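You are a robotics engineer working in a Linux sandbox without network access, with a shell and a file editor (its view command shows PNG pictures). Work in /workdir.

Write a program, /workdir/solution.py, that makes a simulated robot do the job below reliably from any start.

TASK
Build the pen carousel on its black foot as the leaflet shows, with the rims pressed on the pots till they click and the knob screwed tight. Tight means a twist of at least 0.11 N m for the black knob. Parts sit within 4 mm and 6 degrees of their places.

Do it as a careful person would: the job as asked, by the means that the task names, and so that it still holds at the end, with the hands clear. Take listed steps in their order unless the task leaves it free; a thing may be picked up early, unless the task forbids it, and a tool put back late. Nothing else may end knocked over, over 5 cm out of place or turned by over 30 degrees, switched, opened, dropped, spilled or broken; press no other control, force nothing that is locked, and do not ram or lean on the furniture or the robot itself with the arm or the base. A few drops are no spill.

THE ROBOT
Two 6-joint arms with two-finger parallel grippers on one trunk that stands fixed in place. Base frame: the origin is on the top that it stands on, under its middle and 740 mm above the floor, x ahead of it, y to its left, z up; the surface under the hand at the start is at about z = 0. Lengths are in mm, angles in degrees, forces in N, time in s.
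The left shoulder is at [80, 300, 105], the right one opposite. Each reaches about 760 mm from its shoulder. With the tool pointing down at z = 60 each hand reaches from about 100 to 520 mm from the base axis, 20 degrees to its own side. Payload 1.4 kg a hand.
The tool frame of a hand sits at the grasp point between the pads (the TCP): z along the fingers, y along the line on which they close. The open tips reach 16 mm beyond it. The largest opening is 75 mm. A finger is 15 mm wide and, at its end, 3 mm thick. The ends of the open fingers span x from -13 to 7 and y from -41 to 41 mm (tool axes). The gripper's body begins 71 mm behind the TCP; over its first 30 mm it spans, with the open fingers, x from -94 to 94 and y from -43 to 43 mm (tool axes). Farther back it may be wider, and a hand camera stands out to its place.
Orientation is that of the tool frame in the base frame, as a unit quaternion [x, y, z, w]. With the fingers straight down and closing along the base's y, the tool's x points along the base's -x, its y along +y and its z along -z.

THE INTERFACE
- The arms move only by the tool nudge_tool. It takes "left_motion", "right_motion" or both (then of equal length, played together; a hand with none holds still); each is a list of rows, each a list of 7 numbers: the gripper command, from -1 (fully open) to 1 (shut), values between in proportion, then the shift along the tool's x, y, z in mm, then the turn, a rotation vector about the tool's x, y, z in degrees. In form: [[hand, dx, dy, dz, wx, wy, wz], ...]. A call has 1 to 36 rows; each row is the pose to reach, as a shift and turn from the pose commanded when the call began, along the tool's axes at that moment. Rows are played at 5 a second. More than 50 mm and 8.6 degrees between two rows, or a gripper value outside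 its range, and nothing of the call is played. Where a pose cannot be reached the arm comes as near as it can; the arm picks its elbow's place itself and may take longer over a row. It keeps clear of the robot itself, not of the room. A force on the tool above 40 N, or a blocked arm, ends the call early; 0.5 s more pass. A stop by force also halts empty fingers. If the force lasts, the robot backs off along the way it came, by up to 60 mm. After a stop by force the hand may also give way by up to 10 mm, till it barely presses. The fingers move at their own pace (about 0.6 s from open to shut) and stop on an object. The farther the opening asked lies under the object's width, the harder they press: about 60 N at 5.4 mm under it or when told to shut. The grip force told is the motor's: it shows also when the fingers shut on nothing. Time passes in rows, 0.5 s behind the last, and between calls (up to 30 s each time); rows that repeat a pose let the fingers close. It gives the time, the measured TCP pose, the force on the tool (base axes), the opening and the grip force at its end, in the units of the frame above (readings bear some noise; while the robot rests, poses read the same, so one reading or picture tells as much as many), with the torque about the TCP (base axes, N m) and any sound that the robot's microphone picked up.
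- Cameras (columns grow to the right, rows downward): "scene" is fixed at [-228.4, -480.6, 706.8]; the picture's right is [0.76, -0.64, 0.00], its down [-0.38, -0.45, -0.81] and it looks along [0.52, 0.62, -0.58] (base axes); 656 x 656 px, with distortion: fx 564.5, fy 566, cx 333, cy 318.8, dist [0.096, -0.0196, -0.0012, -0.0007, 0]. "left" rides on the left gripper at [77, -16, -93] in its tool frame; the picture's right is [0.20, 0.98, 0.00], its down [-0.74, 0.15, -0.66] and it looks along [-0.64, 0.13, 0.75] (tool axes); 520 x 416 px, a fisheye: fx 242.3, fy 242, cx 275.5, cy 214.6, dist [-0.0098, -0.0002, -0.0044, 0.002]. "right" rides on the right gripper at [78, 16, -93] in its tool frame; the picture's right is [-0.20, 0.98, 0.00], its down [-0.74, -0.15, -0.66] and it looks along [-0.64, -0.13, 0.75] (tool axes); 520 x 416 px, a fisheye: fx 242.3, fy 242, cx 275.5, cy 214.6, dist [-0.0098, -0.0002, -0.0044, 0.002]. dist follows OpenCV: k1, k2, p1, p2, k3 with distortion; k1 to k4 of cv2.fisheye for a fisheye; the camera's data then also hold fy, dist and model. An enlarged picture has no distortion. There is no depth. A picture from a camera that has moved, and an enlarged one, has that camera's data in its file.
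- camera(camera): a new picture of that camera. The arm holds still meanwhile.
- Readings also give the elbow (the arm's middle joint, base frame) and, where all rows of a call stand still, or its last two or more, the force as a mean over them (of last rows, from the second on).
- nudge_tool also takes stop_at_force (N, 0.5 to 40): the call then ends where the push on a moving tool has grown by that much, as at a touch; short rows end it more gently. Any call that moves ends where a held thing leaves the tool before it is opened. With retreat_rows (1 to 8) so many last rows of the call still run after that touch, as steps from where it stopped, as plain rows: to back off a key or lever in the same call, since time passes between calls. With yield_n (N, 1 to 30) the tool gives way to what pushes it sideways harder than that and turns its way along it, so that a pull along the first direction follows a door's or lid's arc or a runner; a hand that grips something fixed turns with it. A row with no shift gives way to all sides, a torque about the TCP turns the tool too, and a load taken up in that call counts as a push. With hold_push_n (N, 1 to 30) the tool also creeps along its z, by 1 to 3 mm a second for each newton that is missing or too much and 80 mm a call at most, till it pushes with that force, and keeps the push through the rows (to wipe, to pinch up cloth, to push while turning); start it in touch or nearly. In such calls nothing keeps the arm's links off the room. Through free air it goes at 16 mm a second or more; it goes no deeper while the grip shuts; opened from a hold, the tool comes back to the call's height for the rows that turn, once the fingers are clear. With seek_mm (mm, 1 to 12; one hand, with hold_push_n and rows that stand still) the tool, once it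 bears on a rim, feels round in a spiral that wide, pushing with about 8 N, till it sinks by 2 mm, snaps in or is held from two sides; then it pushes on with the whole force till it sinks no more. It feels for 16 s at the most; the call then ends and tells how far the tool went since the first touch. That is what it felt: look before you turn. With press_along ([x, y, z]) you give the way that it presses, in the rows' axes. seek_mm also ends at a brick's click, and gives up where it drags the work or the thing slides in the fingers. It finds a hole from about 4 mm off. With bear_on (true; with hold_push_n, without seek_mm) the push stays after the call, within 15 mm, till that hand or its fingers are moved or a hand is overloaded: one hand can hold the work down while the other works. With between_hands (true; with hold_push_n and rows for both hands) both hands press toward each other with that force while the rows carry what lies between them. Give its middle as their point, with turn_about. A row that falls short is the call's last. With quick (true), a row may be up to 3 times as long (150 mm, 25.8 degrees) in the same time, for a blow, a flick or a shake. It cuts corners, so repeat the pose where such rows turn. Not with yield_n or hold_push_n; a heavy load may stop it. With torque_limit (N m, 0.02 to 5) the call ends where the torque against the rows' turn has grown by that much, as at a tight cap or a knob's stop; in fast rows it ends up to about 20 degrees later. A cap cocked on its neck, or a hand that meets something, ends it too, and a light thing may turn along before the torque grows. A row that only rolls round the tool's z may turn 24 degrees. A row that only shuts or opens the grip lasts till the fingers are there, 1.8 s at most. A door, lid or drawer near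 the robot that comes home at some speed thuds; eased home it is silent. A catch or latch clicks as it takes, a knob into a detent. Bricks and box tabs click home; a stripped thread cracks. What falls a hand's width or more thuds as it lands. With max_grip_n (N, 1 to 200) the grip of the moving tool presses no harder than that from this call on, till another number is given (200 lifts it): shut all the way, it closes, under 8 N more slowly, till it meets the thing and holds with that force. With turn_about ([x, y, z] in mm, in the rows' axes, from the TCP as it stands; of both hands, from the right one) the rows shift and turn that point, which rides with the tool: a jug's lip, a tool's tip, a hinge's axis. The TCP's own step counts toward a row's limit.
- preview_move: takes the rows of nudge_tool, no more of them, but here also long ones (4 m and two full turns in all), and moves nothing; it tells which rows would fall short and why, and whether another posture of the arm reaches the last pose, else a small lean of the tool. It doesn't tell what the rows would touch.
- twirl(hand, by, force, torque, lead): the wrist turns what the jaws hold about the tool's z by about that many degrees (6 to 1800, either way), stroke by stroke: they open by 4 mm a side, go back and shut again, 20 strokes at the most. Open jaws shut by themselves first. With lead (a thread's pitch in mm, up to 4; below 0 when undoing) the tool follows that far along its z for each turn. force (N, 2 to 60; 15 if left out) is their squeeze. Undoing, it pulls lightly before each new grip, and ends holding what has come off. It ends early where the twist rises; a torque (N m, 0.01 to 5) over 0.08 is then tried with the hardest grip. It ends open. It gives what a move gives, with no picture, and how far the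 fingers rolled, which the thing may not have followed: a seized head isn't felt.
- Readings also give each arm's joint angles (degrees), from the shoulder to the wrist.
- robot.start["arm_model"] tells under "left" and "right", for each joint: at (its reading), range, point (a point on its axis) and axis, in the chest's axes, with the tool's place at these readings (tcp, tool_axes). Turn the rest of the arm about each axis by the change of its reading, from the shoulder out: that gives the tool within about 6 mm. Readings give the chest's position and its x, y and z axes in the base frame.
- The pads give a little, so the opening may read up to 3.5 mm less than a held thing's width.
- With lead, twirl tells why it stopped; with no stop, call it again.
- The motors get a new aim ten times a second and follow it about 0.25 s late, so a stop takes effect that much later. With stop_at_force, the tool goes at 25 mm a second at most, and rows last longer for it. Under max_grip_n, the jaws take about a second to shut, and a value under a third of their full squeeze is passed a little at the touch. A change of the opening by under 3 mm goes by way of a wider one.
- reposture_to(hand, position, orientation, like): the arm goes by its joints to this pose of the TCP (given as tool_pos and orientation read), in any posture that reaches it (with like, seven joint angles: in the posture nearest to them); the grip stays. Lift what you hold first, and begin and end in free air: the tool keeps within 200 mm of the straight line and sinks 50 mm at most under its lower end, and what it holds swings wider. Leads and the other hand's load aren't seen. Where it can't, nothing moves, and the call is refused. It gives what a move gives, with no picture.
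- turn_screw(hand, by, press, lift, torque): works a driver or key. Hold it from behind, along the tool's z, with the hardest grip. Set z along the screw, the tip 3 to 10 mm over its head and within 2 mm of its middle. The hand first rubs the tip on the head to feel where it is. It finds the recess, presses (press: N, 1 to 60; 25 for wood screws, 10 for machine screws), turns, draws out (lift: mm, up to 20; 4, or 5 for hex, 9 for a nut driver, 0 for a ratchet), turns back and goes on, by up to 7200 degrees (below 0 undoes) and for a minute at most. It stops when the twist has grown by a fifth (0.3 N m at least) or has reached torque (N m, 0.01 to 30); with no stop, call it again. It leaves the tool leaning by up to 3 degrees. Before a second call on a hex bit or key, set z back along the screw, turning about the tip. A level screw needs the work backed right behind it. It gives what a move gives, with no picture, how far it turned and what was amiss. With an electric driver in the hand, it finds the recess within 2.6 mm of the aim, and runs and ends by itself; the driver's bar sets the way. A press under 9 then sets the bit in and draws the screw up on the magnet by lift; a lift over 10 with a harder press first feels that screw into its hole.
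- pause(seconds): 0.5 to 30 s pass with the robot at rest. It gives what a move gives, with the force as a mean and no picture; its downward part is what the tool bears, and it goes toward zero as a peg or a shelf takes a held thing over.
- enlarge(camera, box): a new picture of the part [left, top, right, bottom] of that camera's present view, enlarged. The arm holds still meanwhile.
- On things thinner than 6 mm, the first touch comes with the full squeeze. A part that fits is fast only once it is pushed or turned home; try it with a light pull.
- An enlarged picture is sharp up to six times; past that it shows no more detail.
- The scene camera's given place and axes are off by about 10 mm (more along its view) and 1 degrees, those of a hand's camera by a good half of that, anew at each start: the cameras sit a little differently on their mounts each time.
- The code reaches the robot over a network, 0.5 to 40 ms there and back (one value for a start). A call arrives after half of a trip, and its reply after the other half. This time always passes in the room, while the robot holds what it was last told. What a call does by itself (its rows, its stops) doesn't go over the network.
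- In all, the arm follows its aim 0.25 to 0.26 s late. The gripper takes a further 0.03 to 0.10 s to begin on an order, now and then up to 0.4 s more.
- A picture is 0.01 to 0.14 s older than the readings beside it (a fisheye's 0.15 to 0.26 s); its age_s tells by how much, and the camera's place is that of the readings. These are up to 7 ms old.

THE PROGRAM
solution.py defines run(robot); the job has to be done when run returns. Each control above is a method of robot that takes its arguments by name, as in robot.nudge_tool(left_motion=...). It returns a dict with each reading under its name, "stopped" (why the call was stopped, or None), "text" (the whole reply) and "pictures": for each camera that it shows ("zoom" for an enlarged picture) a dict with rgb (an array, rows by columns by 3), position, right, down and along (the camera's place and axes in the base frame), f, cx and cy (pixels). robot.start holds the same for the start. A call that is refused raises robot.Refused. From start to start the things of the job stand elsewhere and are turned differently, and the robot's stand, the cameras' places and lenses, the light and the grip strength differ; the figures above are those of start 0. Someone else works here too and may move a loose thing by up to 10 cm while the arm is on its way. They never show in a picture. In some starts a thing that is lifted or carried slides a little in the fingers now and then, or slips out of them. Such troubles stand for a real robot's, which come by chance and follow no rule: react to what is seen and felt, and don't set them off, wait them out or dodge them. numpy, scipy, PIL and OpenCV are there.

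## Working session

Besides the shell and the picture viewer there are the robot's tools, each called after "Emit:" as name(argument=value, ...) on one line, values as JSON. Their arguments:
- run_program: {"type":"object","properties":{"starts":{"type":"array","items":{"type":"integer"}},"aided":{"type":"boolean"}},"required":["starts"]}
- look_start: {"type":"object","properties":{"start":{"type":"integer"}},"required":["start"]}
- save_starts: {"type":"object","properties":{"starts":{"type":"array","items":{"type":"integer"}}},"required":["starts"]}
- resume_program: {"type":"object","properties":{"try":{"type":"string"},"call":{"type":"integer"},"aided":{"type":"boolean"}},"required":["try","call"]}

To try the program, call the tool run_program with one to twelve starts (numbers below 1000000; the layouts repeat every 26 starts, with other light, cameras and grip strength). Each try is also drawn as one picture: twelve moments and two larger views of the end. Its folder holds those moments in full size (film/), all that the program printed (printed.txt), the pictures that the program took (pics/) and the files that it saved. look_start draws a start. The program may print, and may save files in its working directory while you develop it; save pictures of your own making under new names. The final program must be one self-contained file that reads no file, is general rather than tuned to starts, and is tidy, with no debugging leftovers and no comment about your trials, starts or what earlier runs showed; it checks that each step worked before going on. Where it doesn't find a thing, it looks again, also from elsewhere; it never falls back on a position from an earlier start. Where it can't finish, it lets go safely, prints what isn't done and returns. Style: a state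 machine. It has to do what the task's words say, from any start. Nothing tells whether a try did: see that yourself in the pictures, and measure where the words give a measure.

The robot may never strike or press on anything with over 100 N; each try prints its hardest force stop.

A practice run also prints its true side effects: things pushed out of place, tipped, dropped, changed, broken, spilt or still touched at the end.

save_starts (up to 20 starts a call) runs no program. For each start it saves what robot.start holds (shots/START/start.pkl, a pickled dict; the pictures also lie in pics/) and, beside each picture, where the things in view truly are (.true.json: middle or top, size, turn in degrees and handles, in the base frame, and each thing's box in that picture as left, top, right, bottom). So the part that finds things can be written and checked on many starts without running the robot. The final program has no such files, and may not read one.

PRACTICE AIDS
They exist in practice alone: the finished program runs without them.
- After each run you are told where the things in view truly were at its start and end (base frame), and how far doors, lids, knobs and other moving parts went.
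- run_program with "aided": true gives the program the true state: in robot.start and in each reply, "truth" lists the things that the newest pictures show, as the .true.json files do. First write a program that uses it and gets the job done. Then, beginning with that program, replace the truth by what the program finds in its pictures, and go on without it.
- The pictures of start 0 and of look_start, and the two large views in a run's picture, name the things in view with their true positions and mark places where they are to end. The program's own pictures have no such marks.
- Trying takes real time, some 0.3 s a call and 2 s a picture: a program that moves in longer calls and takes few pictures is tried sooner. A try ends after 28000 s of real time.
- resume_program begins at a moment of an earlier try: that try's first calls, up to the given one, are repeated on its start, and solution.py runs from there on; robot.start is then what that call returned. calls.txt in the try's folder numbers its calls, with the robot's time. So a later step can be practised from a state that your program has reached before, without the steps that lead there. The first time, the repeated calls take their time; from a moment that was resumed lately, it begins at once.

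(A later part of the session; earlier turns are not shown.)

```bash
cd /workdir; wc -l src/*; cat src/70_planner.py
```

```text
   171 src/10_geometry.py
   199 src/20_shapes.py
   183 src/30_robot_model.py
   232 src/40_vision.py
   389 src/50_world.py
   323 src/60_arm.py
   508 src/70_planner.py
   183 src/80_scout.py
   460 src/90_builder.py
  2648 total
# ---------------------------------------------------------------------------------------------
# Finding a free way
# ---------------------------------------------------------------------------------------------

HOVER = 14.0
AWKWARD = 3.0
SKEW = 15.0
TOPPLE = 1.5
HOME = np.array([0.0, 175, 245, 0, 35, 0])


def pose_stance(arm, pose):
    """A hand's pose as a stance: the pads' bearing, distance and height from the arm, swivel, tilt and roll."""
    pad = transform(pose, PAD)
    azimuth, tilt, roll = Rotation.from_matrix(pose[:3, :3] @ rot_x(180)).as_euler("ZYX", degrees=True)
    bearing = heading(pad - arm.base)
    return np.array([bearing, norm((pad - arm.base)[:2]), pad[2], wrap(azimuth - bearing - 180), tilt, roll])


def stance_pose(arm, stance):
    bearing, distance, height, swivel, tilt, roll = stance
    rotation = hand_rotation(bearing + 180 + swivel, tilt, roll)
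    return make_pose(arm.base * [1, 1, 0] + rot_z(bearing) @ [distance, 0, height] - rotation @ PAD, rotation)


def stance_gap(a, b):
    """About how far the hand's farthest corner travels between stances."""
    change = abs(a - b)
    around = change[..., 0] * RAD * np.maximum((a[..., 1] + b[..., 1]) / 2, 150)
    return np.hypot(around, norm(change[..., 1:3], axis=-1)) + 1.5 * norm(change[..., 3:], axis=-1)


def stance_line(arm, a, b, step=10):
    return [stance_pose(arm, stance) for stance in np.linspace(a, b, int(stance_gap(a, b) / step) + 2)[1:]]


def stances_above(stance, rises):
    """Stances over a stance: straight up, leaning back, nearer or farther, and with the wrist eased."""
    swivel, tilt = -stance[3] / 2, (25 - stance[4]) / 2
    changes = [(0, 0, 0), (0, 0, 15), (-50, 0, 0), (-50, 0, 15),
               (50, 0, tilt), (0, swivel, 0), (0, 0, 2 * tilt), (0, swivel, tilt)]
    return [stance + [0, out, rise, turn, tip, 0] for rise in rises for out, turn, tip in changes]


def pick_pose(kind, pose, azimuth, tilt, height=0.0):
    """The hand's pose at a height over its grip on a part, which it takes by the nearer end.

    A part far out, or close to an arm's plate, is come at on a slant and taken with the edge of the pads.
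    """
    back = rot_z(azimuth)[:, 0]
    end = np.clip(-5 * pose[:3, 2] @ hand_rotation(azimuth, tilt)[:, 2], -1, 1)
    pad = transform(pose, kind.middle + end * (kind.grip_height * UP - kind.middle))
    pad[2] = max(pad[2], 11)
    way = UP + 0.3 * back * (int(tilt > 42) - int(tilt < 0))
    edge = min(max(tilt - 50, 0), 3) * (1.3 * UP + 0.8 * back) + [4 * (plate_gaps(pad) < 15), 0, 0]
    return hand_pose(pad + edge + height * way, azimuth, tilt)


class Planner:
    """Keeps one arm, and what it carries, clear of everything else; `alone` has the other arm at its home."""

    CLUTTER, NARROW = 22, 5

    def __init__(self, world, arm, opening, layout, ignore=(), load=None, alone=False):
        self.arm, self.opening = arm, opening
        self.hand = hand_balls(opening, arm.side)
        self.body = slice(2 * len(FINGER_BALLS), len(self.hand))
        if load:
            skin = transform(inverse(arm.pose) @ load.pose, load.kind.skin)
            self.hand = np.vstack([self.hand, np.c_[skin, np.full(len(skin), 1 + load.kind.radius / 25)]])
        self.columns = np.array([(0, 0, 28, 2000), (0, 0, 52, 80)] + [(*a.base[:2], 48, 130) for a in world.arms]
                                + [column for thing, pose in layout.items() if thing not in ignore
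                                   for column in thing.kind.columns(pose)])
        other = world.other(arm)
        self.other = other.bulk(other.home if alone else other.pose)
        self.fence, self.sides = world.fence, world.sides

    def _gaps(self, balls, columns):
        beside = norm(balls[:, None, :2] - columns[:, :2], axis=2) - columns[:, 2]
        above = balls[:, 2:3] - columns[:, 3]
        to_columns = np.hypot(np.maximum(beside, 0), np.maximum(above, 0)).min(1)
        return np.minimum(to_columns, ball_gaps(balls[:, :3], self.other)) - balls[:, 3]

    def hides(self, points, eye):
        """Which points the parts and the robot's fixed bodies hide from the eye."""
        ray, start = eye - points, points[:, None, :2] - self.columns[:, :2]
        nearest = -(start * ray[:, None, :2]).sum(2) / ((ray[:, :2] ** 2).sum(1, keepdims=True) + 1e-9)
        share = np.clip(nearest, 0, (self.columns[:, 3] - points[:, 2:]) / ray[:, 2:])
        return ((norm(start + share[..., None] * ray[:, None, :2], axis=2) < self.columns[:, 2]) & (share >= 0)).any(1)

    def check(self, pose, margin=2.0):
        """The smallest gap round the arm at a pose (below 0 if it can't be there), and how awkward the pose is."""
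        joints = self.arm.solve(pose, margin)
        if joints is None:
            return -99.0, 0.0
        hand, links = np.c_[transform(pose, self.hand[:, :3]), self.hand[:, 3]], self.arm.links(joints)
        gaps = self._gaps(hand, self.columns)
        gaps[self.body] -= 2
        floor = floor_gap(pose, self.arm.side)
        _, y, _, radius = np.vstack([hand, links]).T
        wall = (np.minimum(y - self.sides[0], self.sides[1] - y) - radius).min()
        gap = min(gaps.min(), self._gaps(links[4:], self.columns).min() - 5, 2 * floor, wall,
                  (links[:, 2] - links[:, 3]).min() - self.CLUTTER, own_gap(joints, self.arm.side, self.opening))
        outside = ((hand[:, :2] @ self.fence[:, :2].T + self.fence[:, 2]).max(1) + hand[:, 3]).max()
        cramp = np.minimum(joints - JOINT_LOW, JOINT_HIGH - joints).min()
        return gap, float(2 * ramp(floor, self.CLUTTER + 13, self.CLUTTER - 2) + 6 * ramp(outside, 35, 125)
                          + 2 * ramp(cramp, 10, 2) ** 2 + 6 * ramp(joints[2], STRETCHED + 10, JOINT_LOW[2]) ** 2)

    def cost(self, poses):
        """The cost of the worst of these poses."""
        worst = 0.0
        for pose in poses:
            gap, awkward = self.check(pose)
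            if gap < 1.5:
                return math.inf
            worst = max(worst, awkward + 5 * float(ramp(gap, 18, 0)) ** 2)
        return worst

    def grip_cost(self, kind, pose, azimuth, tilt):
        """The cost of coming down to a part on the table. Where the reach ends above it, there must be another way out."""
        down, up, halfway, above = (pick_pose(kind, pose, azimuth, tilt, height) for height in (0, 32, 16, 100))
        cost = self.cost([down, up, halfway])
        if cost == math.inf or self.arm.solve(above) is not None:
            return cost
        stance, least = pose_stance(self.arm, halfway), min(self.NARROW + 3, self.check(halfway)[0] - 1)
        lines = (self._line(stance, node) for node in stances_above(stance, (100,))
                 if self.check(stance_pose(self.arm, node))[0] > 12)
        return cost + 1 if any(self._line_cost(line, least) < math.inf for line in lines) else math.inf

    def _line(self, a, b):
        """Poses from one stance to another: straight if the joints allow that, else by turning each joint evenly."""
        poses = stance_line(self.arm, a, b)
        if all(self.arm.solve(pose, 1) is not None for pose in poses):
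            return poses
        start, end = (self.arm.solve(stance_pose(self.arm, stance), -90) for stance in (a, b))
        way = np.linspace(start, end, len(poses) + 1 + int(abs(end - start).max() / 6))[1:]
        return [self.arm.pose_at(joints) for joints in np.clip(way, JOINT_LOW + 1.5, JOINT_HIGH - 1.5)]

    def _line_cost(self, poses, least):
        cost = 0.0
        for pose in poses[3::4] + [pose for index, pose in enumerate(poses) if index % 4 != 3]:
            gap, awkward = self.check(pose, 1)
            if gap < least:
                return math.inf
            cost += 0.3 * awkward + 4 * float(ramp(gap, 35, 5)) ** 2
        return cost / len(poses)

    def way(self, goal):
        """Legs of poses that lead from where the hand is to a goal, a narrow way only if need be; or None."""
        ends = [pose_stance(self.arm, pose) for pose in (self.arm.pose, goal)]
        gaps = self.check(self.arm.pose, -90)[0], self.check(goal, 1)[0]
        if gaps[1] < 0:
            return None
        nodes = [node for end in ends for node in stances_above(end, (30, 65, 100, 170))]
        nodes += [np.array([bearing, distance, height, 0, tilt, 0])
                  for bearing in np.linspace(ends[0][0], ends[1][0], 3)
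                  for distance in (200, 300, 420) for height, tilt in ((150, 25), (230, 35), (300, 50))]
        wide, narrow = (max(min(room, gaps[0] - 1, gaps[1] - 1), -5) for room in (12, self.NARROW))
        return self._route(ends, nodes, wide) or self._route(ends, nodes, min(narrow, wide - 1))

    def _route(self, ends, nodes, least):
        """The cheapest route over these stances that keeps a gap; a leg is checked only once it is needed."""
        nodes = np.array(ends + [node for node in nodes if self.check(stance_pose(self.arm, node))[0] > least])
        costs = stance_gap(nodes[:, None], nodes) + 25
        checked = set()
        while True:
            _, before = dijkstra(costs, indices=1, return_predecessors=True)
            if before[0] < 0:
                return None
            route = [0]
            while route[-1] != 1:
                route.append(before[route[-1]])
            legs = list(zip(route, route[1:]))
            fresh = [leg for leg in legs if frozenset(leg) not in checked]
            if not fresh:
                return [self._line(nodes[a], nodes[b]) for a, b in legs]
            a, b = fresh[0]
            checked.add(frozenset((a, b)))
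            costs[a, b] = costs[b, a] = costs[a, b] * (1 + self._line_cost(self._line(nodes[a], nodes[b]), least))


@dataclass
class Step:
    """Where a part goes: to `seat`, in the axes of the part of an earlier step or (None) of the table.

    It begins to engage `depth` above its seat.
    """

    kind: Kind
    after: object
    seat: np.ndarray
    depth: float
    thing: Thing | None = None
    done: bool = False

    @property
    def support(self):
        return self.after and self.after.thing

    def target(self, layout):
        return transform(layout[self.support], self.seat) if self.after else self.seat


@dataclass
class Grasp:
    """How a part is moved: the hand's tilt and its azimuth at both ends.

    It is let go `slide` over its seat; the hand can turn the knob by `sweep` to either side.
    A fallen part is turned on the way, as the hand comes to its `new_tilt`.
    With `stroke`, the shut fingers only shove it, going between these two points as seen from its middle.
    """

    cost: float
    thing: Thing = None
    arm: Arm = None
    tilt: float = 0.0
    pick_azimuth: float = 0.0
    place_azimuth: float = 0.0
    slide: float = 0.0
    sweep: float = 0.0
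    pick_cost: float = math.inf
    step: Step = None
    new_tilt: float | None = None
    stroke: np.ndarray | None = None


class GraspPlanner:
    """Chooses the arm and the hand's angles for moving a part, with the parts laid out as given."""

    TILTS = (-25, -12, 0, 10, 15, 20, 25, 30, 35, 40, 45, 48, 51, 53, 55, 57, 62)
    TUMBLES = [(tilt, tilt - math.copysign(turn, tilt)) for turn in (90, 80) for tilt in (-42, -33, -25, -15, 38, 47, 54)]
    FLIPS = [(tilt, tilt - 115) for tilt in (53, 50, 45, 40, 33)]
    SHIFTS = [(tilt, tilt) for tilt in (0, 15, -15, 30, -30, 45)]
    SWIVELS = sorted(range(-120, 121, 15), key=abs)

    def __init__(self, world, layout):
        self.world, self.layout = world, layout

    def _azimuths(self, arm, position):
        bearing = 15 * round(heading(position - arm.base) / 15)
        return [(bearing + 180 + swivel, (swivel / 90) ** 2) for swivel in self.SWIVELS]

    def _mistrust(self, thing, arm, tilt, azimuth, end):
        """What a grasp loses for being like earlier ones that failed, at its "pick" or its "place" end."""
        return sum(2 * ramp(abs(wrap(azimuth - getattr(grasp, end + "_azimuth"))) + 2 * abs(tilt - grasp.tilt), 60, 0)
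                   for grasp in self.world.failed_grasps if grasp.thing is thing and grasp.arm is arm)

    def picks(self, thing, arm, tilt, limit, ignore=(), azimuths=None, end="pick"):
        """Yields (cost, azimuth) for the ways to pick a part up that cost less than `limit`."""
        kind, pose = thing.kind, self.layout[thing]
        planner = Planner(self.world, arm, kind.opening, self.layout, (thing, *ignore), alone=True)
        for azimuth, cost in self._azimuths(arm, pose[:3, 3]) if azimuths is None else azimuths:
            cost += self._mistrust(thing, arm, tilt, azimuth, end)
            if cost < limit:
                cost += planner.grip_cost(kind, pose, azimuth, tilt)
                if cost < limit:
                    yield cost, azimuth

    def places(self, thing, step, arm, tilt, limit):
        """Yields (cost, azimuth, slide, sweep). The first parts slide the last way down, as the post meets the palm."""
        kind, position = thing.kind, step.target(self.layout)
        if not step.support:
            ways = self._with(thing, make_pose(position)).picks(thing, arm, tilt, limit, end="place")
            yield from ((cost, azimuth, 0, 0) for cost, azimuth in ways)
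            return
        ignore = (thing, *{COLLAR: self.world.all(DISH), RIM: [step.support]}.get(kind, ()))
        planner = Planner(self.world, arm, kind.opening, self.layout, ignore, alone=True)

        def over_seat(azimuth, height):
            return shifted(pick_pose(kind, make_pose(position), azimuth, tilt), height * UP)

        def cost_at(azimuths, heights):
            return planner.cost(over_seat(azimuth, height) for azimuth in azimuths for height in heights)

        for azimuth, cost in self._azimuths(arm, position):
            if cost >= limit:
                return
            slide = sweep = 0
            if kind in (RING, TURNTABLE):
                slide = next((height for height in range(0, 100, 4)
                              if planner.check(over_seat(azimuth, height))[0] > 4), 100)
            cost += slide / 40 + cost_at([azimuth], np.linspace(step.depth + HOVER + 6, slide + 12 * (slide > 0), 4))
            if kind is KNOB and cost < limit:
                extra, sweep = min((cost_at(azimuth + np.linspace(-half - 3, half + 3, 7), (0, step.depth)) + 240 / half - 4, half)
                                   for half in (60, 50, 40, 25))
                cost += extra
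            if cost < limit:
                yield cost + self._mistrust(thing, arm, tilt, azimuth, "place") / 2, azimuth, slide, sweep

    def best(self, thing, step, enough=0.0):
        """The cheapest way to bring a part to a step's seat; the search ends early at one that is cheap enough."""
        best = Grasp(math.inf)
        ideal = 10 if thing.kind is RIM else 28
        tilts = [tilt for tilt in self.TILTS if tilt >= 0 or not step.support]
        for tilt, arm in itertools.product(sorted(tilts, key=lambda tilt: abs(tilt - ideal)), self.world.arms):
            base = ((tilt - ideal) / 25) ** 2 + norm(step.target(self.layout) - arm.base) / 1500
            picks = sorted(self.picks(thing, arm, tilt, best.cost - base))
            places = list(self.places(thing, step, arm, tilt, best.cost - base - picks[0][0])) if picks else []
            for (pick, start), (place, end, slide, sweep) in itertools.product(picks, places):
                cost = base + pick + place + (thing.kind is TURNTABLE) * abs(wrap(end - start, 120)) / 5
                if cost < best.cost:
                    best = Grasp(cost, thing, arm, tilt, start, end, slide, sweep, pick, step)
            if best.pick_cost < enough:
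                break
        return best

    def choose(self, step, things, enough):
        """The grasp for a step. Of like parts, those near the foot go first, as they get harder to reach."""
        grasps = []
        for thing in sorted(things, key=lambda thing: norm(self.layout[thing][:3, 3] - self.world.foot.position)):
            grasps.append(self.best(thing, step, enough))
            if grasps[-1].pick_cost < AWKWARD:
                return grasps[-1]
            grasps[-1].thing = thing
        return min(grasps, key=lambda grasp: grasp.cost, default=Grasp(math.inf))

    def _columns(self, but):
        """Upright cylinders that cover the robot's stands and all parts but one."""
        return np.array([(0, 0, 60, 0)] + [(*arm.base[:2], 110, 0) for arm in self.world.arms]
                        + [column for other, pose in self.layout.items() if other is not but
                           for column in other.kind.columns(pose)])

    def _inside(self, points):
        """How far points lie inside the ground that the parts have taken up."""
        return -(points[:, :2] @ self.world.ground[:, :2].T + self.world.ground[:, 2]).max(1)

    def free_spots(self, thing):
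        """Spots on the table with room for a part, the roomiest and handiest first."""
        foot = self.world.foot.position
        spots = np.array([foot * [1, 1, 0] + (x, y, 0) for x in range(-300, 301, 25) for y in range(-300, 301, 25)])
        columns = np.array([*self._columns(thing), (*foot[:2], TURNTABLE.radius + 10, 0)]
                           + [(*lost.last_seen[:2, 3], 70, 0) for lost in self.world.things
                              if not lost.known and lost.last_seen is not None])
        room = (cdist(spots[:, :2], columns[:, :2]) - columns[:, 2]).min(1) - thing.kind.radius
        inside = self._inside(spots) - thing.kind.radius
        arm = min(self.world.arms, key=lambda arm: norm(arm.base - foot))
        costs = abs(norm((spots - arm.base)[:, :2], axis=1) - 350) / 100 - np.minimum(room, 60) / 20 - np.minimum(inside, 30) / 15
        chosen = []
        for index in np.argsort(costs):
            if room[index] > 18 and inside[index] > 0 and all(norm(spots[index] - spot) > 40 for spot in chosen):
                chosen.append(spots[index])
        return chosen[:16]

    def set_aside(self, thing, worth):
        """The best way to move a part to a free spot, with `worth(pose)` as the further cost of having it there."""
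        best, least = None, math.inf
        for spot in self.free_spots(thing):
            later = worth(make_pose(spot))
            if later < least:
                grasp = self.best(thing, Step(thing.kind, None, spot, 0), enough=1)
                if later + grasp.cost < least:
                    best, least = grasp, later + grasp.cost
                    if least - grasp.pick_cost < 2:
                        break
        return best

    def _with(self, thing, pose):
        return GraspPlanner(self.world, {**self.layout, thing: pose})

    def _tumble_picks(self, thing, shifts=()):
        """The cheapest grasp on a fallen part for each arm and each pair of tilts, so that it turns the right way."""
        pose, grasps = self.layout[thing], []
        turns = self.FLIPS if thing.kind.flat and not lies(pose) else self.TUMBLES
        for arm, (tilt, new_tilt) in itertools.product(self.world.arms, [*turns, *shifts]):
            ends = (0, 180) if thing.kind in TUBES or tilt == new_tilt else (0,) if tilt > 0 else (180,)
            along = [(heading(pose[:3, 2]) + end + skew, abs(skew) / 10) for end in ends for skew in (0, -SKEW, SKEW)]
            for cost, azimuth in sorted(self.picks(thing, arm, tilt, math.inf, (), along if lies(pose) else None))[:1]:
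                cost += max(90 - abs(new_tilt - tilt), 0) / 10
                grasps.append(Grasp(cost, thing, arm, tilt, azimuth, new_tilt=new_tilt))
        return sorted(grasps, key=lambda grasp: grasp.cost)

    def tumble(self, thing):
        """The best way to turn a fallen part nearer to upright, or to lay it where that can be done.

        A flat part won't stand on its edge, so it is turned well past that, let go as low as the hand gets,
        and topples toward the hand.
        """
        kind, best, spots = thing.kind, Grasp(math.inf), self.free_spots(thing)
        for grasp in self._tumble_picks(thing, self.SHIFTS):
            if best.cost < math.inf and (grasp.cost > best.cost or grasp.tilt == grasp.new_tilt):
                continue
            held = hand_rotation(grasp.pick_azimuth, grasp.tilt).T @ self.layout[thing][:3, :3]
            planner = Planner(self.world, grasp.arm, kind.opening, self.layout, (thing,), alone=True)
            flips, places = (grasp.tilt, grasp.new_tilt) in self.FLIPS, []
            lift = Planner.CLUTTER + 3 - floor_gap(pick_pose(kind, make_pose(), 0, grasp.new_tilt), grasp.arm.side)
            for rank, spot in enumerate(spots):
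                for azimuth, cost in self._azimuths(grasp.arm, spot):
                    pose = kind.at_rest(spot, hand_rotation(azimuth, grasp.new_tilt) @ held)
                    ahead = flips * rot_z(azimuth) @ [TOPPLE * kind.radius, 0, lift]
                    cost += rank / 8 + ahead[2] / 10 + planner.grip_cost(kind, shifted(pose, ahead), azimuth, grasp.new_tilt)
                    places.append((grasp.cost + cost, azimuth, spot + ahead - flips * kind.radius / 2 * UP, pose))
            for cost, azimuth, spot, pose in sorted(places, key=lambda place: place[0])[:40]:
                if cost < best.cost and lean(pose) > 45:
                    further = self._with(thing, pose)._tumble_picks(thing)
                    cost += further[0].cost + 5 if further else math.inf
                if cost < best.cost:
                    best = replace(grasp, cost=cost, place_azimuth=azimuth, step=Step(kind, None, spot, 0))
        return best

    def _shifts(self, thing):
        """Yields shifts over the table that bring a part to where it can be picked up, and no nearer to others."""
        kind, pose = thing.kind, self.layout[thing]
        columns, own = self._columns(thing), np.array(list(kind.columns(pose)))[:, :2]

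        def gaps(shift):
            return np.r_[cdist(own + shift[:2], columns[:, :2]).min(0) - columns[:, 2] - kind.radius,
                         self._inside(own + shift[:2]).min() + 10]

        for angle in range(0, 360, 180 if lies(pose) else 30):
            for length in range(15, 100, 15):
                shift = rot_z(heading(pose[:3, 2]) + angle) @ [length, 0, 0]
                if (gaps(shift) < np.minimum(gaps(0 * shift), 8) - 4).any():
                    break
                if length > 15 and self._with(thing, shifted(pose, shift - 15 * unit(shift))).can_pick(thing):
                    yield shift
                    break

    def shove(self, thing):
        """The best way to shove a part out of a place where the fingers cannot get round it."""
        kind, pose, best = thing.kind, self.layout[thing], Grasp(math.inf)
        middle = transform(pose, kind.middle)
        for shift, arm in itertools.product(self._shifts(thing), self.world.arms):
            before, during = (Planner(self.world, arm, 0, self.layout, but, alone=True) for but in ((), (thing,)))
            way, level = unit(shift), max(11 - middle[2], 0) * UP
            touch = level + way * ((transform(pose, kind.skin) - middle) @ way).min() - 6 * way
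            for tilt, (azimuth, cost), back in itertools.product((0, 20, 40), self._azimuths(arm, middle), (12, 25, 40)):
                stroke = np.array([touch - back * way, touch + shift])
                poses = [hand_pose(middle + pad, azimuth, tilt) for pad in np.linspace(*stroke, 6)]
                cost += norm(shift) / 50 + back / 20 + self._mistrust(thing, arm, tilt, azimuth, "pick")
                if cost < best.cost:
                    cost += before.cost(shifted(poses[0], height * UP) for height in (0, 32))
                if cost < best.cost:
                    cost += during.cost(poses + [shifted(poses[-1], 50 * UP)])
                if cost < best.cost:
                    best = Grasp(cost, thing, arm, tilt, azimuth, step=Step(kind, None, middle + shift, 0), stroke=stroke)
        return best

    def make_room(self, things):
        """A way to set aside the nearest neighbour of parts that no hand can get at, or None."""
        def gap(place):
            return min(norm((place - thing.middle)[:2]) for thing in things)

        neighbours = [other for other in self.world.standing() if other not in things and other.kind is not TURNTABLE]
        for other in sorted(neighbours, key=lambda other: gap(other.position) - other.kind.height):
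            if gap(other.position) < 150:
                grasp = self.set_aside(other, lambda pose: 0 if gap(pose[:3, 3]) > 160 else math.inf)
                if grasp:
                    return grasp
        return None

    def can_pick(self, thing, ignore=()):
        if lean(self.layout[thing]) > 45:
            return bool(self._tumble_picks(thing, self.SHIFTS))
        return any(next(self.picks(thing, arm, tilt, math.inf, ignore), None)
                   for tilt, arm in itertools.product(self.TILTS, self.world.arms))


def forecast(world, steps):
    """Plays the open steps through in thought. Yields each with its grasp and the layout at its turn."""
    layout = world.layout()
    loose = world.standing()
    for step in steps:
        things = [thing for thing in loose if thing.kind is step.kind]
        if step.done or not things or step.support is None:
            continue
        grasp = GraspPlanner(world, layout).choose(step, things, enough=1)
        step.thing = grasp.thing
        yield step, grasp, layout
        loose.remove(step.thing)
        layout = {**layout, step.thing: make_pose(step.target(layout), layout[step.thing][:3, :3])}


def next_grasp(world, steps, may_clear):
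    """The next move: the leaflet's next step, or first setting aside a part that would be hard to get at."""
    now = GraspPlanner(world, world.layout())
    current = next(step for step in steps if not step.done)
    fallen = [thing for thing, pose in now.layout.items() if lean(pose) > 45]
    for move, thing in itertools.product((now.tumble, now.shove)[:1 + may_clear], fallen):
        grasp = move(thing)
        if grasp.cost < math.inf:
            return grasp
    for step, grasp, layout in forecast(world, steps) if may_clear else ():
        thing = step.thing
        reach = norm((thing.position - world.foot.position)[:2]) - thing.kind.radius
        crowds = current.kind is TURNTABLE and step is not current and thing.kind.height > 20 and reach < TURNTABLE.radius + 7
        trace("forecast", thing.kind.name, round(grasp.pick_cost, 1), crowds) if crowds or grasp.pick_cost > 1 else 0
        if not crowds and grasp.pick_cost < AWKWARD:
            continue
        if now.can_pick(thing):
            movers = [thing]
        else:
            movers = [other for other in world.standing() if other.kind not in (TURNTABLE, current.kind)
                      and other is not thing and norm(other.position - thing.position) < 220 and now.can_pick(thing, [other])]
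        for mover in movers:
            def worth(pose):
                cost = GraspPlanner(world, {**layout, mover: pose}).best(thing, step, enough=0.5).pick_cost
                return cost if cost < AWKWARD else math.inf if mover is thing else 3

            aside = now.set_aside(mover, worth)
            if aside and (crowds or aside.pick_cost < grasp.pick_cost + 0.2 or aside.cost < grasp.cost - AWKWARD):
                return aside
    grasp = now.choose(current, [thing for thing in world.standing() if thing.kind is current.kind], enough=0)
    wanted = [thing for thing in now.layout if thing.kind is current.kind and not thing.built_in]
    if grasp.cost == math.inf:
        grasp = min((now.shove(thing) for thing in wanted), key=lambda grasp: grasp.cost)
    return grasp if grasp.cost < math.inf else now.make_room(wanted) or grasp
```

```bash
cd /workdir; sed -n 1,420p src/90_builder.py
```

```text
# ---------------------------------------------------------------------------------------------
# The job
# ---------------------------------------------------------------------------------------------

TIGHT = 0.11
THREAD = 6 * 360
State = enum.Enum("State", "START CALIBRATE SURVEY PLAN APPROACH SHOVE GRIP CARRY LINE_UP INSERT PRESS TURN "
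                           "REGRIP TIGHTEN RELEASE CHECK RECOVER FINISH END")


def leaflet(foot):
    """The steps of the leaflet."""
    base = Step(FOOT, None, np.zeros(3), 0, foot, done=True)
    steps, height = [], FOOT_TOP
    for kind in (RING, TURNTABLE, SLEEVE, DISH, COLLAR):
        steps.append(Step(kind, base, height * UP, POST_TOP - height))
        height += DISH_FLOOR if kind is DISH else kind.height
    pots = [Step(POT, steps[1], place + DISC_TOP * UP, SOCKET_TOP - DISC_TOP) for place in SOCKETS]
    rims = [Step(RIM, pot, (POT.height - RIM_DEPTH) * UP, RIM_DEPTH) for pot in pots]
    return steps[:2] + pots + rims + steps[2:] + [Step(KNOB, base, KNOB_SEAT * UP, POST_TOP - KNOB_SEAT)]


class Builder:
    """The state machine. Each state is a method that gives the next state; a Setback leads to RECOVER."""

    def __init__(self, robot):
        self.robot = robot
        self.world = World(robot)
        self.scout = Scout(self.world)
        self.steps = leaflet(self.world.foot)
        self.grasp = self.arm = self.thing = self.step = None
        self.setbacks = self.retries = self.set_aside = self.screwed = 0
        self.surveyed = self.snug = False
        self.origin = None

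    def run(self, state=State.START):
        while state is not State.END:
            trace("STATE", state.name, self)
            try:
                state = getattr(self, state.name.lower())()
            except (Setback, self.robot.Refused) as setback:
                print(f"Setback: {setback}")
                self.setbacks += 1
                state = State.END if state is State.FINISH else State.RECOVER if self.setbacks < 16 else State.FINISH

    # Helpers

    def gives_up(self):
        return self.setbacks >= 10 or self.set_aside >= 20

    def lacking(self, step):
        """The kind of part that has to be found before a step can be taken, if any."""
        if not self.world.foot.known:
            return FOOT
        return None if any(thing.known and not thing.built_in for thing in self.world.all(step.kind)) else step.kind

    def over_part(self, height):
        """The hand's pose for gripping or shoving the part, raised by a height."""
        pose, azimuth = self.thing.pose, self.grasp.pick_azimuth
        if self.grasp.stroke is not None:
            return hand_pose(self.thing.middle + self.grasp.stroke[0] + height * UP, azimuth, self.grasp.tilt)
        if lies(pose):
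            skew = wrap(heading(pose[:3, 2]) - azimuth, 180)
            azimuth += skew - np.clip(skew, -SKEW, SKEW)
        return pick_pose(self.thing.kind, pose, azimuth, self.grasp.tilt, height)

    def over_seat(self, height, turn=0.0):
        """The hand's pose that holds the part at a height over its seat, and the part's bottom in tool axes."""
        held, kind = inverse(self.arm.pose) @ self.thing.pose, self.thing.kind
        if self.grasp.new_tilt is None:
            (x, y, z), bottom = held[:3, 2:].T
            rotation = hand_rotation(self.grasp.place_azimuth + turn, math.asin(-x) / RAD, math.atan2(-y, -z) / RAD)
        else:
            rotation = hand_rotation(self.grasp.place_azimuth, self.grasp.new_tilt)
            middle = transform(held, kind.middle)
            bottom = middle + rotation[2] * ((transform(held, kind.skin) - middle) @ rotation[2]).min()
        return make_pose(self.seat() + height * UP - rotation @ bottom, rotation), bottom

    def seat(self):
        return self.step.target(self.world.layout())

    def off_seat(self):
        return self.thing.position - self.seat()

    def turned(self):
        return wrap(heading(self.arm.pose[:3, 0]) - self.grasp.place_azimuth)

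    def look_closely(self, slid=0.0):
        """Measures the part in a close-up of the hand's camera, allowing for more sliding if it isn't found."""
        view = self.arm.camera.close_up(self.thing.corners(), 15)
        for amount in (slid, 2.5) if slid else (0,):
            if amount:
                self.thing.may_have_slid(amount)
            if self.world.track(view, self.thing):
                return True
        return False

    def lower(self, height, speed):
        """Lowers the part to a height over its seat, easing it on where it catches."""
        arm = self.arm
        pose, bottom = self.over_seat(height)
        for attempt in range(4):
            if attempt > 1:
                arm.wiggle()
            played = arm.straight(pose, speed, free=False)
            arm.check_grip()
            miss = arm.miss(pose, bottom)
            trace("down", attempt, height, miss, arm.force)
            if not played or miss[2] > (-4 if attempt else -2.5) or norm(miss[:2]) > 4:
                break
        if not played or math.hypot(*miss[:2], min(miss[2], 0)) > 5.5:
            raise Setback(f"the {self.thing.kind.name} meets something on its way down")

    def has_gone_in(self, height):
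        """Whether the part is seen at a height over its seat. A second camera is asked before it says no."""
        world, thing = self.world, self.thing
        for camera in (self.arm.camera, world.scene, world.other(self.arm).camera):
            if camera is self.arm.camera:
                self.look_closely(slid=0.7)
                world.track_all(camera.wide(), but=thing)
            elif world.exposure(camera, thing) > 0.3:
                thing.may_have_slid()
                world.track(camera.close_up(thing.corners(), 15), thing)
            off = self.off_seat() - height * UP
            trace("off", off, lean(thing.pose))
            trace("truth", world, [thing])
            if norm(off[:2]) < 4 and off[2] < 5 and lean(thing.pose) < 10:
                return True
        return False

    def take_hold(self, squeeze):
        arm, thing, kind = self.arm, self.thing, self.thing.kind
        arm.shut(squeeze)
        if not arm.grips(kind):
            thing.lose()
            raise Setback(f"the fingers have missed the {kind.name}")
        held, thing.way_up_evidence = inverse(arm.pose) @ thing.pose, 0.0
        axis = held[:3, 2]
        gripped = held[:3, 3] + axis * ((PAD - held[:3, 3]) @ axis)
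        squared = Rotation.from_rotvec(np.cross(axis, unit(axis * [1, 0, 1]))).as_matrix()
        thing.put(make_pose(gripped * [1, 0, 1], squared) @ shifted(held, -gripped), [0.5, 0.5, 0.5, 1, 1, 0], arm)

    def look_at_load(self, slid):
        """Measures how the part sits in the fingers, and where its support is, with all the cameras that can."""
        world, thing, support = self.world, self.thing, self.step.support
        self.arm.check_grip()
        found = [self.look_closely(slid)]
        results = [world.track_all(self.arm.camera.wide(), but=thing)]
        for camera in (world.scene, world.other(self.arm).camera) if support or not any(found) else ():
            if world.exposure(camera, thing) > 0.3:
                results.append(world.track_all(camera.close_up(np.vstack([thing.corners(), (support or thing).corners()]))))
                found.append(results[-1][thing])
        trace("truth", world, [thing, support or thing])
        if not any(found):
            raise Setback(f"the {thing.kind.name} isn't seen in the fingers")
        if support:
            self.check_foot(results)

    def may_have_swung(self, distance, angle):
        """Allows for the foot having slid and the turntable having turned."""
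        self.world.foot.loosen([distance, distance, 0, 0, 0, 0])
        if self.world.turntable.built_in:
            self.world.turntable.loosen([0.1, 0.1, 0, 0.2, 0.2, angle])

    def check_foot(self, results, may_be_hidden=False):
        """Finds the foot again if none of these pictures has shown any part of the carousel in its place."""
        world = self.world
        built = [thing for thing in world.things if thing.built_in]
        answers = [result[thing] for result in results for thing in built]
        for thing in built:
            if True not in answers:
                answers.append(world.inspect(thing))
        if True in answers or (may_be_hidden and False not in answers):
            return
        self.may_have_swung(35, 15)
        view = world.scene.close_up(world.foot.position + box_corners((-160, 160), (-160, 160), (0, POST_TOP)))
        if any(world.track(view, thing) for thing in (world.turntable, world.foot) if thing.built_in):
            world.track_all(view)
        raise Setback("the foot is no longer where it was")

    def check_loose_parts(self, *views):
        """Forgets the loose parts that are no longer where they were."""
        results = [self.world.track_all(view) for view in views]
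        for thing in results[0]:
            answers = [result[thing] for result in results]
            if not thing.built_in and False in answers and True not in answers and self.world.inspect(thing) is False:
                thing.lose()
                raise Setback(f"the {thing.kind.name} is no longer where it was")
        self.check_foot(results, may_be_hidden=True)

    # States

    def start(self):
        for arm in self.world.arms:
            arm.synchronise()
            arm.asked_opening = FULL_OPENING
            start = pose_stance(arm, arm.pose)
            raised = start + [0, -30, max(0, 160 - start[2]), 0, 10, 0]
            stances = [start, raised, np.r_[raised[:2], HOME[2:]], HOME]
            poses = [pose for a, b in zip(stances, stances[1:]) for pose in stance_line(arm, a, b)]
            arm.glide([pose for pose in poses if arm.solve(pose) is not None], 38)
        return State.CALIBRATE

    def calibrate(self):
        """Has each hand's camera find its fingers, if need be against another background."""
        for arm in self.world.arms:
            turns = iter([(-12, 0), (0, 15), (-12, -10)])
            while not self.world.find_fingers(arm):
                bearing, tilt = next(turns, (None, None))
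                if bearing is None:
                    print(f"The {arm.name} camera doesn't find its fingers.")
                    return State.FINISH
                arm.straight(stance_pose(arm, HOME + [bearing * arm.side, 40, 0, 0, tilt, 0]), 38)
        return State.SURVEY

    def survey(self):
        self.scout.survey()
        self.surveyed = True
        return State.PLAN

    def plan(self):
        world, self.arm = self.world, None
        current = next((step for step in self.steps if not step.done), None)
        if current is None or self.gives_up():
            return State.FINISH
        if self.scout.missing():
            self.scout.search(needed=self.lacking(current))
        if self.lacking(current):
            raise Setback(f"the {self.lacking(current).name} isn't found")
        world.foot.built_in = True
        self.grasp = grasp = next_grasp(world, self.steps, may_clear=self.set_aside < 10)
        if grasp.cost == math.inf:
            for thing in world.all(current.kind):
                if thing.known and not thing.built_in:
                    self.scout.dismiss(thing)
            raise Setback(f"no hand can bring the {current.kind.name} to its place")
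        self.arm, self.thing, self.step, self.retries = grasp.arm, grasp.thing, grasp.step, 0
        trace("PLAN", grasp.thing.kind.name, grasp.thing.position[:2], "->", self.seat(), grasp.arm.name, grasp.tilt, grasp.pick_azimuth, grasp.place_azimuth, grasp.slide, grasp.new_tilt, round(grasp.pick_cost, 1), round(grasp.cost, 1))
        world.other(self.arm).go_home()
        return State.APPROACH

    def approach(self):
        world, arm, thing, grips = self.world, self.arm, self.thing, self.grasp.stroke is None
        arm.asked_opening = min(thing.kind.opening, FULL_OPENING) if grips else 0
        planner = Planner(world, arm, arm.asked_opening, world.layout())
        lookouts = [stance_pose(arm, pose_stance(arm, self.over_part(0)) * [1, 1, 0, 1, 1, 1] + [0, -back, 125, 0, 0, 0])
                    for back in (0, 30, 60)]
        arm.travel(next((pose for pose in lookouts if planner.check(pose)[0] > 10), self.over_part(32)))
        self.check_loose_parts(arm.camera.wide(), world.scene.close_up(np.vstack([t.corners() for t in world.known()])))
        arm.travel(self.over_part(32))
        if not (world.track_all(arm.camera.wide())[thing] or world.inspect(thing)):
            thing.lose()
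            raise Setback(f"the {thing.kind.name} is no longer where it was")
        if world.turned_over(thing):
            raise Setback(f"the {thing.kind.name} is the other way up")
        arm.settle(self.over_part(32), within=2.5, height_within=4, tries=2)
        return State.GRIP if grips else State.SHOVE

    def shove(self):
        arm, thing, (start, end) = self.arm, self.thing, self.grasp.stroke
        pose = self.over_part(0)
        arm.straight(pose, 8, free=False)
        if arm.settle(pose, within=2, tries=2) > 4:
            raise Setback(f"the fingers don't get behind the {thing.kind.name}")
        arm.straight(shifted(pose, end - start), 5, free=False)
        arm.straight(shifted(pose, end - start - 10 * unit(end - start)), 8, free=False)
        arm.rise(50)
        self.world.failed_grasps.append(self.grasp)
        thing.lay(self.seat(), thing.pose[:3, :3], 12)
        thing.may_have_moved(6)
        return State.CHECK

    def grip(self):
        world, arm, thing, kind = self.world, self.arm, self.thing, self.thing.kind
        arm.straight(self.over_part(0), 8, free=False)
        if not (self.look_closely() or world.inspect(thing)):
            thing.lose()
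            raise Setback(f"the {kind.name} isn't between the fingers")
        if arm.settle(self.over_part(0), within=1.2, tries=3) > 3:
            raise Setback(f"the fingers don't get round the {kind.name}")
        trace("pad", transform(inverse(thing.pose) @ arm.pose, PAD))
        self.origin = thing.middle * [1, 1, 0]
        lifted = self.over_part(32)
        self.take_hold(kind.squeeze)
        arm.straight(lifted, 12, free=False)
        arm.check_grip()
        return State.CARRY

    def carry(self):
        self.look_closely(slid=1)
        trace("truth", self.world, [self.thing])
        self.arm.check_grip()
        self.arm.travel(self.over_seat(self.step.depth + HOVER)[0])
        return State.LINE_UP

    def line_up(self):
        arm, height = self.arm, self.step.depth + 7
        within = 1.1 if self.thing.kind is POT else 0.7
        for attempt in range(4):
            self.look_at_load(0.3 if attempt else 1.0)
            miss = norm(arm.miss(*self.over_seat(height))[:2])
            if not self.step.support or (miss < within + 0.2 * (attempt + 1) and lean(self.thing.pose) < 2):
                return State.INSERT
            left = arm.settle(*self.over_seat(height), within, height_within=3)
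            if attempt and miss < 2 and left < within + 0.2 * attempt:
                return State.INSERT
        raise Setback(f"the {self.thing.kind.name} doesn't come to rest over its place")

    def insert(self):
        thing, step = self.thing, self.step
        self.world.heard = ""
        last = {RIM: 2.0, KNOB: step.depth - 3}.get(thing.kind, self.grasp.slide + 1) if step.support else 1.0
        for height in [step.depth - 18] * int(step.depth - 18 > last + 8) + [last]:
            entering = height > step.depth - 30
            self.lower(height, 4 if entering else 7)
            if entering and step.support and not self.has_gone_in(height):
                raise Setback(f"the {thing.kind.name} hasn't gone in")
        return {RIM: State.PRESS, KNOB: State.TURN}.get(thing.kind, State.RELEASE) if step.support else State.RELEASE

    def press(self):
        arm, joints = self.arm, self.arm.joints
        pose, bottom = self.over_seat(0)
        for force in (1.5, 3, 4.5, 6, 8, 10, 12):
            if "snap" in self.world.heard or norm(arm.miss(pose, bottom)) > 10:
                break
            arm.push(joints, -force * UP, bottom)
            trace("press", force, arm.miss(pose, bottom), arm.force)
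        arm.relax()
        if "snap" not in self.world.heard:
            raise Setback("the rim hasn't clicked")
        return State.RELEASE

    def turn(self):
        """One stroke of running the knob down, with a light grip that cannot drag the foot about."""
        height = self.off_seat()[2] - (1.0 if self.screwed else 2.0)
        poses = [self.over_seat(height, turn)[0] for turn in np.linspace(self.turned(), -self.grasp.sweep, 25)]
        self.screwed += self.turned() + self.grasp.sweep
        ran_free = self.arm.glide(poses, 38, free=False, torque_limit=0.08)
        self.snug = (not ran_free and height < 1.5) or self.screwed > 1.15 * THREAD
        trace("turned", self.screwed, ran_free, self.off_seat(), self.arm.torque)
        return State.REGRIP

    def regrip(self):
        world, arm, knob = self.world, self.arm, self.thing
        azimuths = self.grasp.place_azimuth + np.linspace(self.turned(), self.grasp.sweep, 25)
        knob.put(make_pose(self.step.seat + self.off_seat()[2] * UP), [0.4, 0.4, 1, 1, 1, 0], world.foot)
        arm.set_opening(KNOB.width + 12)
        if self.screwed > 1.8 * THREAD:
            raise Setback("the knob doesn't come tight")
        arm.glide([pick_pose(KNOB, knob.pose, azimuth, self.grasp.tilt) for azimuth in azimuths], 38)
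        world.track_all(arm.camera.wide(), but=knob)
        arm.settle(pick_pose(KNOB, knob.pose, azimuths[-1], self.grasp.tilt), within=1.2, tries=2)
        self.take_hold(40 if self.snug else 6)
        self.look_closely(slid=0.3)
        trace("truth", world, [knob, world.foot])
        return State.TIGHTEN if self.snug else State.TURN

    def tighten(self):
        """Turns on in small steps while pressing the foot on the table.

        The twist shows in how far the soft wrist lags. As friction blurs that, a lower reading has to last longer.
        """
        arm, start, axis = self.arm, self.arm.pose, self.thing.position
        self.screwed += 2 * self.grasp.sweep
        twists, tight = [0.0] * 12, False
        with arm.pushing(-6 * UP):
            for turn in np.arange(2, 2 * self.grasp.sweep, 2):
                pose = make_pose(axis, rot_z(-turn)) @ shifted(start, -axis)
                arm.glide([pose], 20, free=False)
                twists.append(-pose_twist(pose @ inverse(arm.pose))[5] * arm.TWIST_PER_DEGREE)
                trace("step", turn, round(twists[-1], 2), arm.torque, arm.force)
                tight = any(np.median(twists[-steps:]) > times * TIGHT for steps, times in ((1, 4), (5, 2.6), (25, 2)))
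                if tight:
                    break
        if not tight:
            self.snug = twists[-1] > TIGHT / 2 or self.screwed > 1.15 * THREAD
            return State.REGRIP
        self.look_closely(slid=0.3)
        if self.off_seat()[2] > 2.5:
            raise Setback("the knob is stuck over its seat")
        return State.RELEASE

    def release(self):
        arm, thing, step = self.arm, self.thing, self.step
        pose = thing.pose
        arm.set_opening(thing.kind.width + 12)
        turns = thing.kind is TURNTABLE
        if step.support:
            yaw = heading((inverse(step.support.pose) @ pose)[:3, 0])
            thing.put(make_pose(step.seat, rot_z(yaw)), [0.5, 0.5, 1, 0.7, 0.7, 4 * turns], step.support)
        else:
            toppled = transform(pose, thing.kind.middle - TOPPLE * thing.kind.radius * thing.kind.flat * UP)
            thing.lay(toppled, pose[:3, :3], 12 if 25 < lean(pose) < 155 else 3)
        top = max(step.depth + 12, thing.kind.height - thing.kind.grip_height + 24)
        arm.rise(max(self.seat()[2] + top - pose[2, 3], 28 + thing.kind.radius * lies(pose)), 16)
        return State.CHECK

    def check(self):
        world, thing, step = self.world, self.thing, self.step
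        if step.support:
            self.may_have_swung(0.4, 2)
        if not (world.track_all(self.arm.camera.wide())[thing] or world.inspect(thing)):
            self.arm.go_home()
            if not (world.track_all(self.arm.camera.wide())[thing] or world.inspect(thing)):
                thing.lose()
                raise Setback(f"the {thing.kind.name} isn't in its place")
        trace("truth", world, [thing, world.foot])
        step.thing, step.done, thing.built_in = thing, True, step.support is not None
        self.set_aside += not thing.built_in
        self.setbacks *= not thing.built_in
        return State.PLAN

    def recover(self):
        """Tries again with what is in the fingers; after two tries it is put back, to be gripped anew."""
        arm, thing = self.arm, self.thing
        if arm is None:
            return State.PLAN if self.surveyed else State.SURVEY
        over_seat = thing.known and norm(self.off_seat()[:2]) < 25
        if over_seat and thing.kind is KNOB and self.screwed and not thing.built_in and not self.gives_up():
            return State.REGRIP
```

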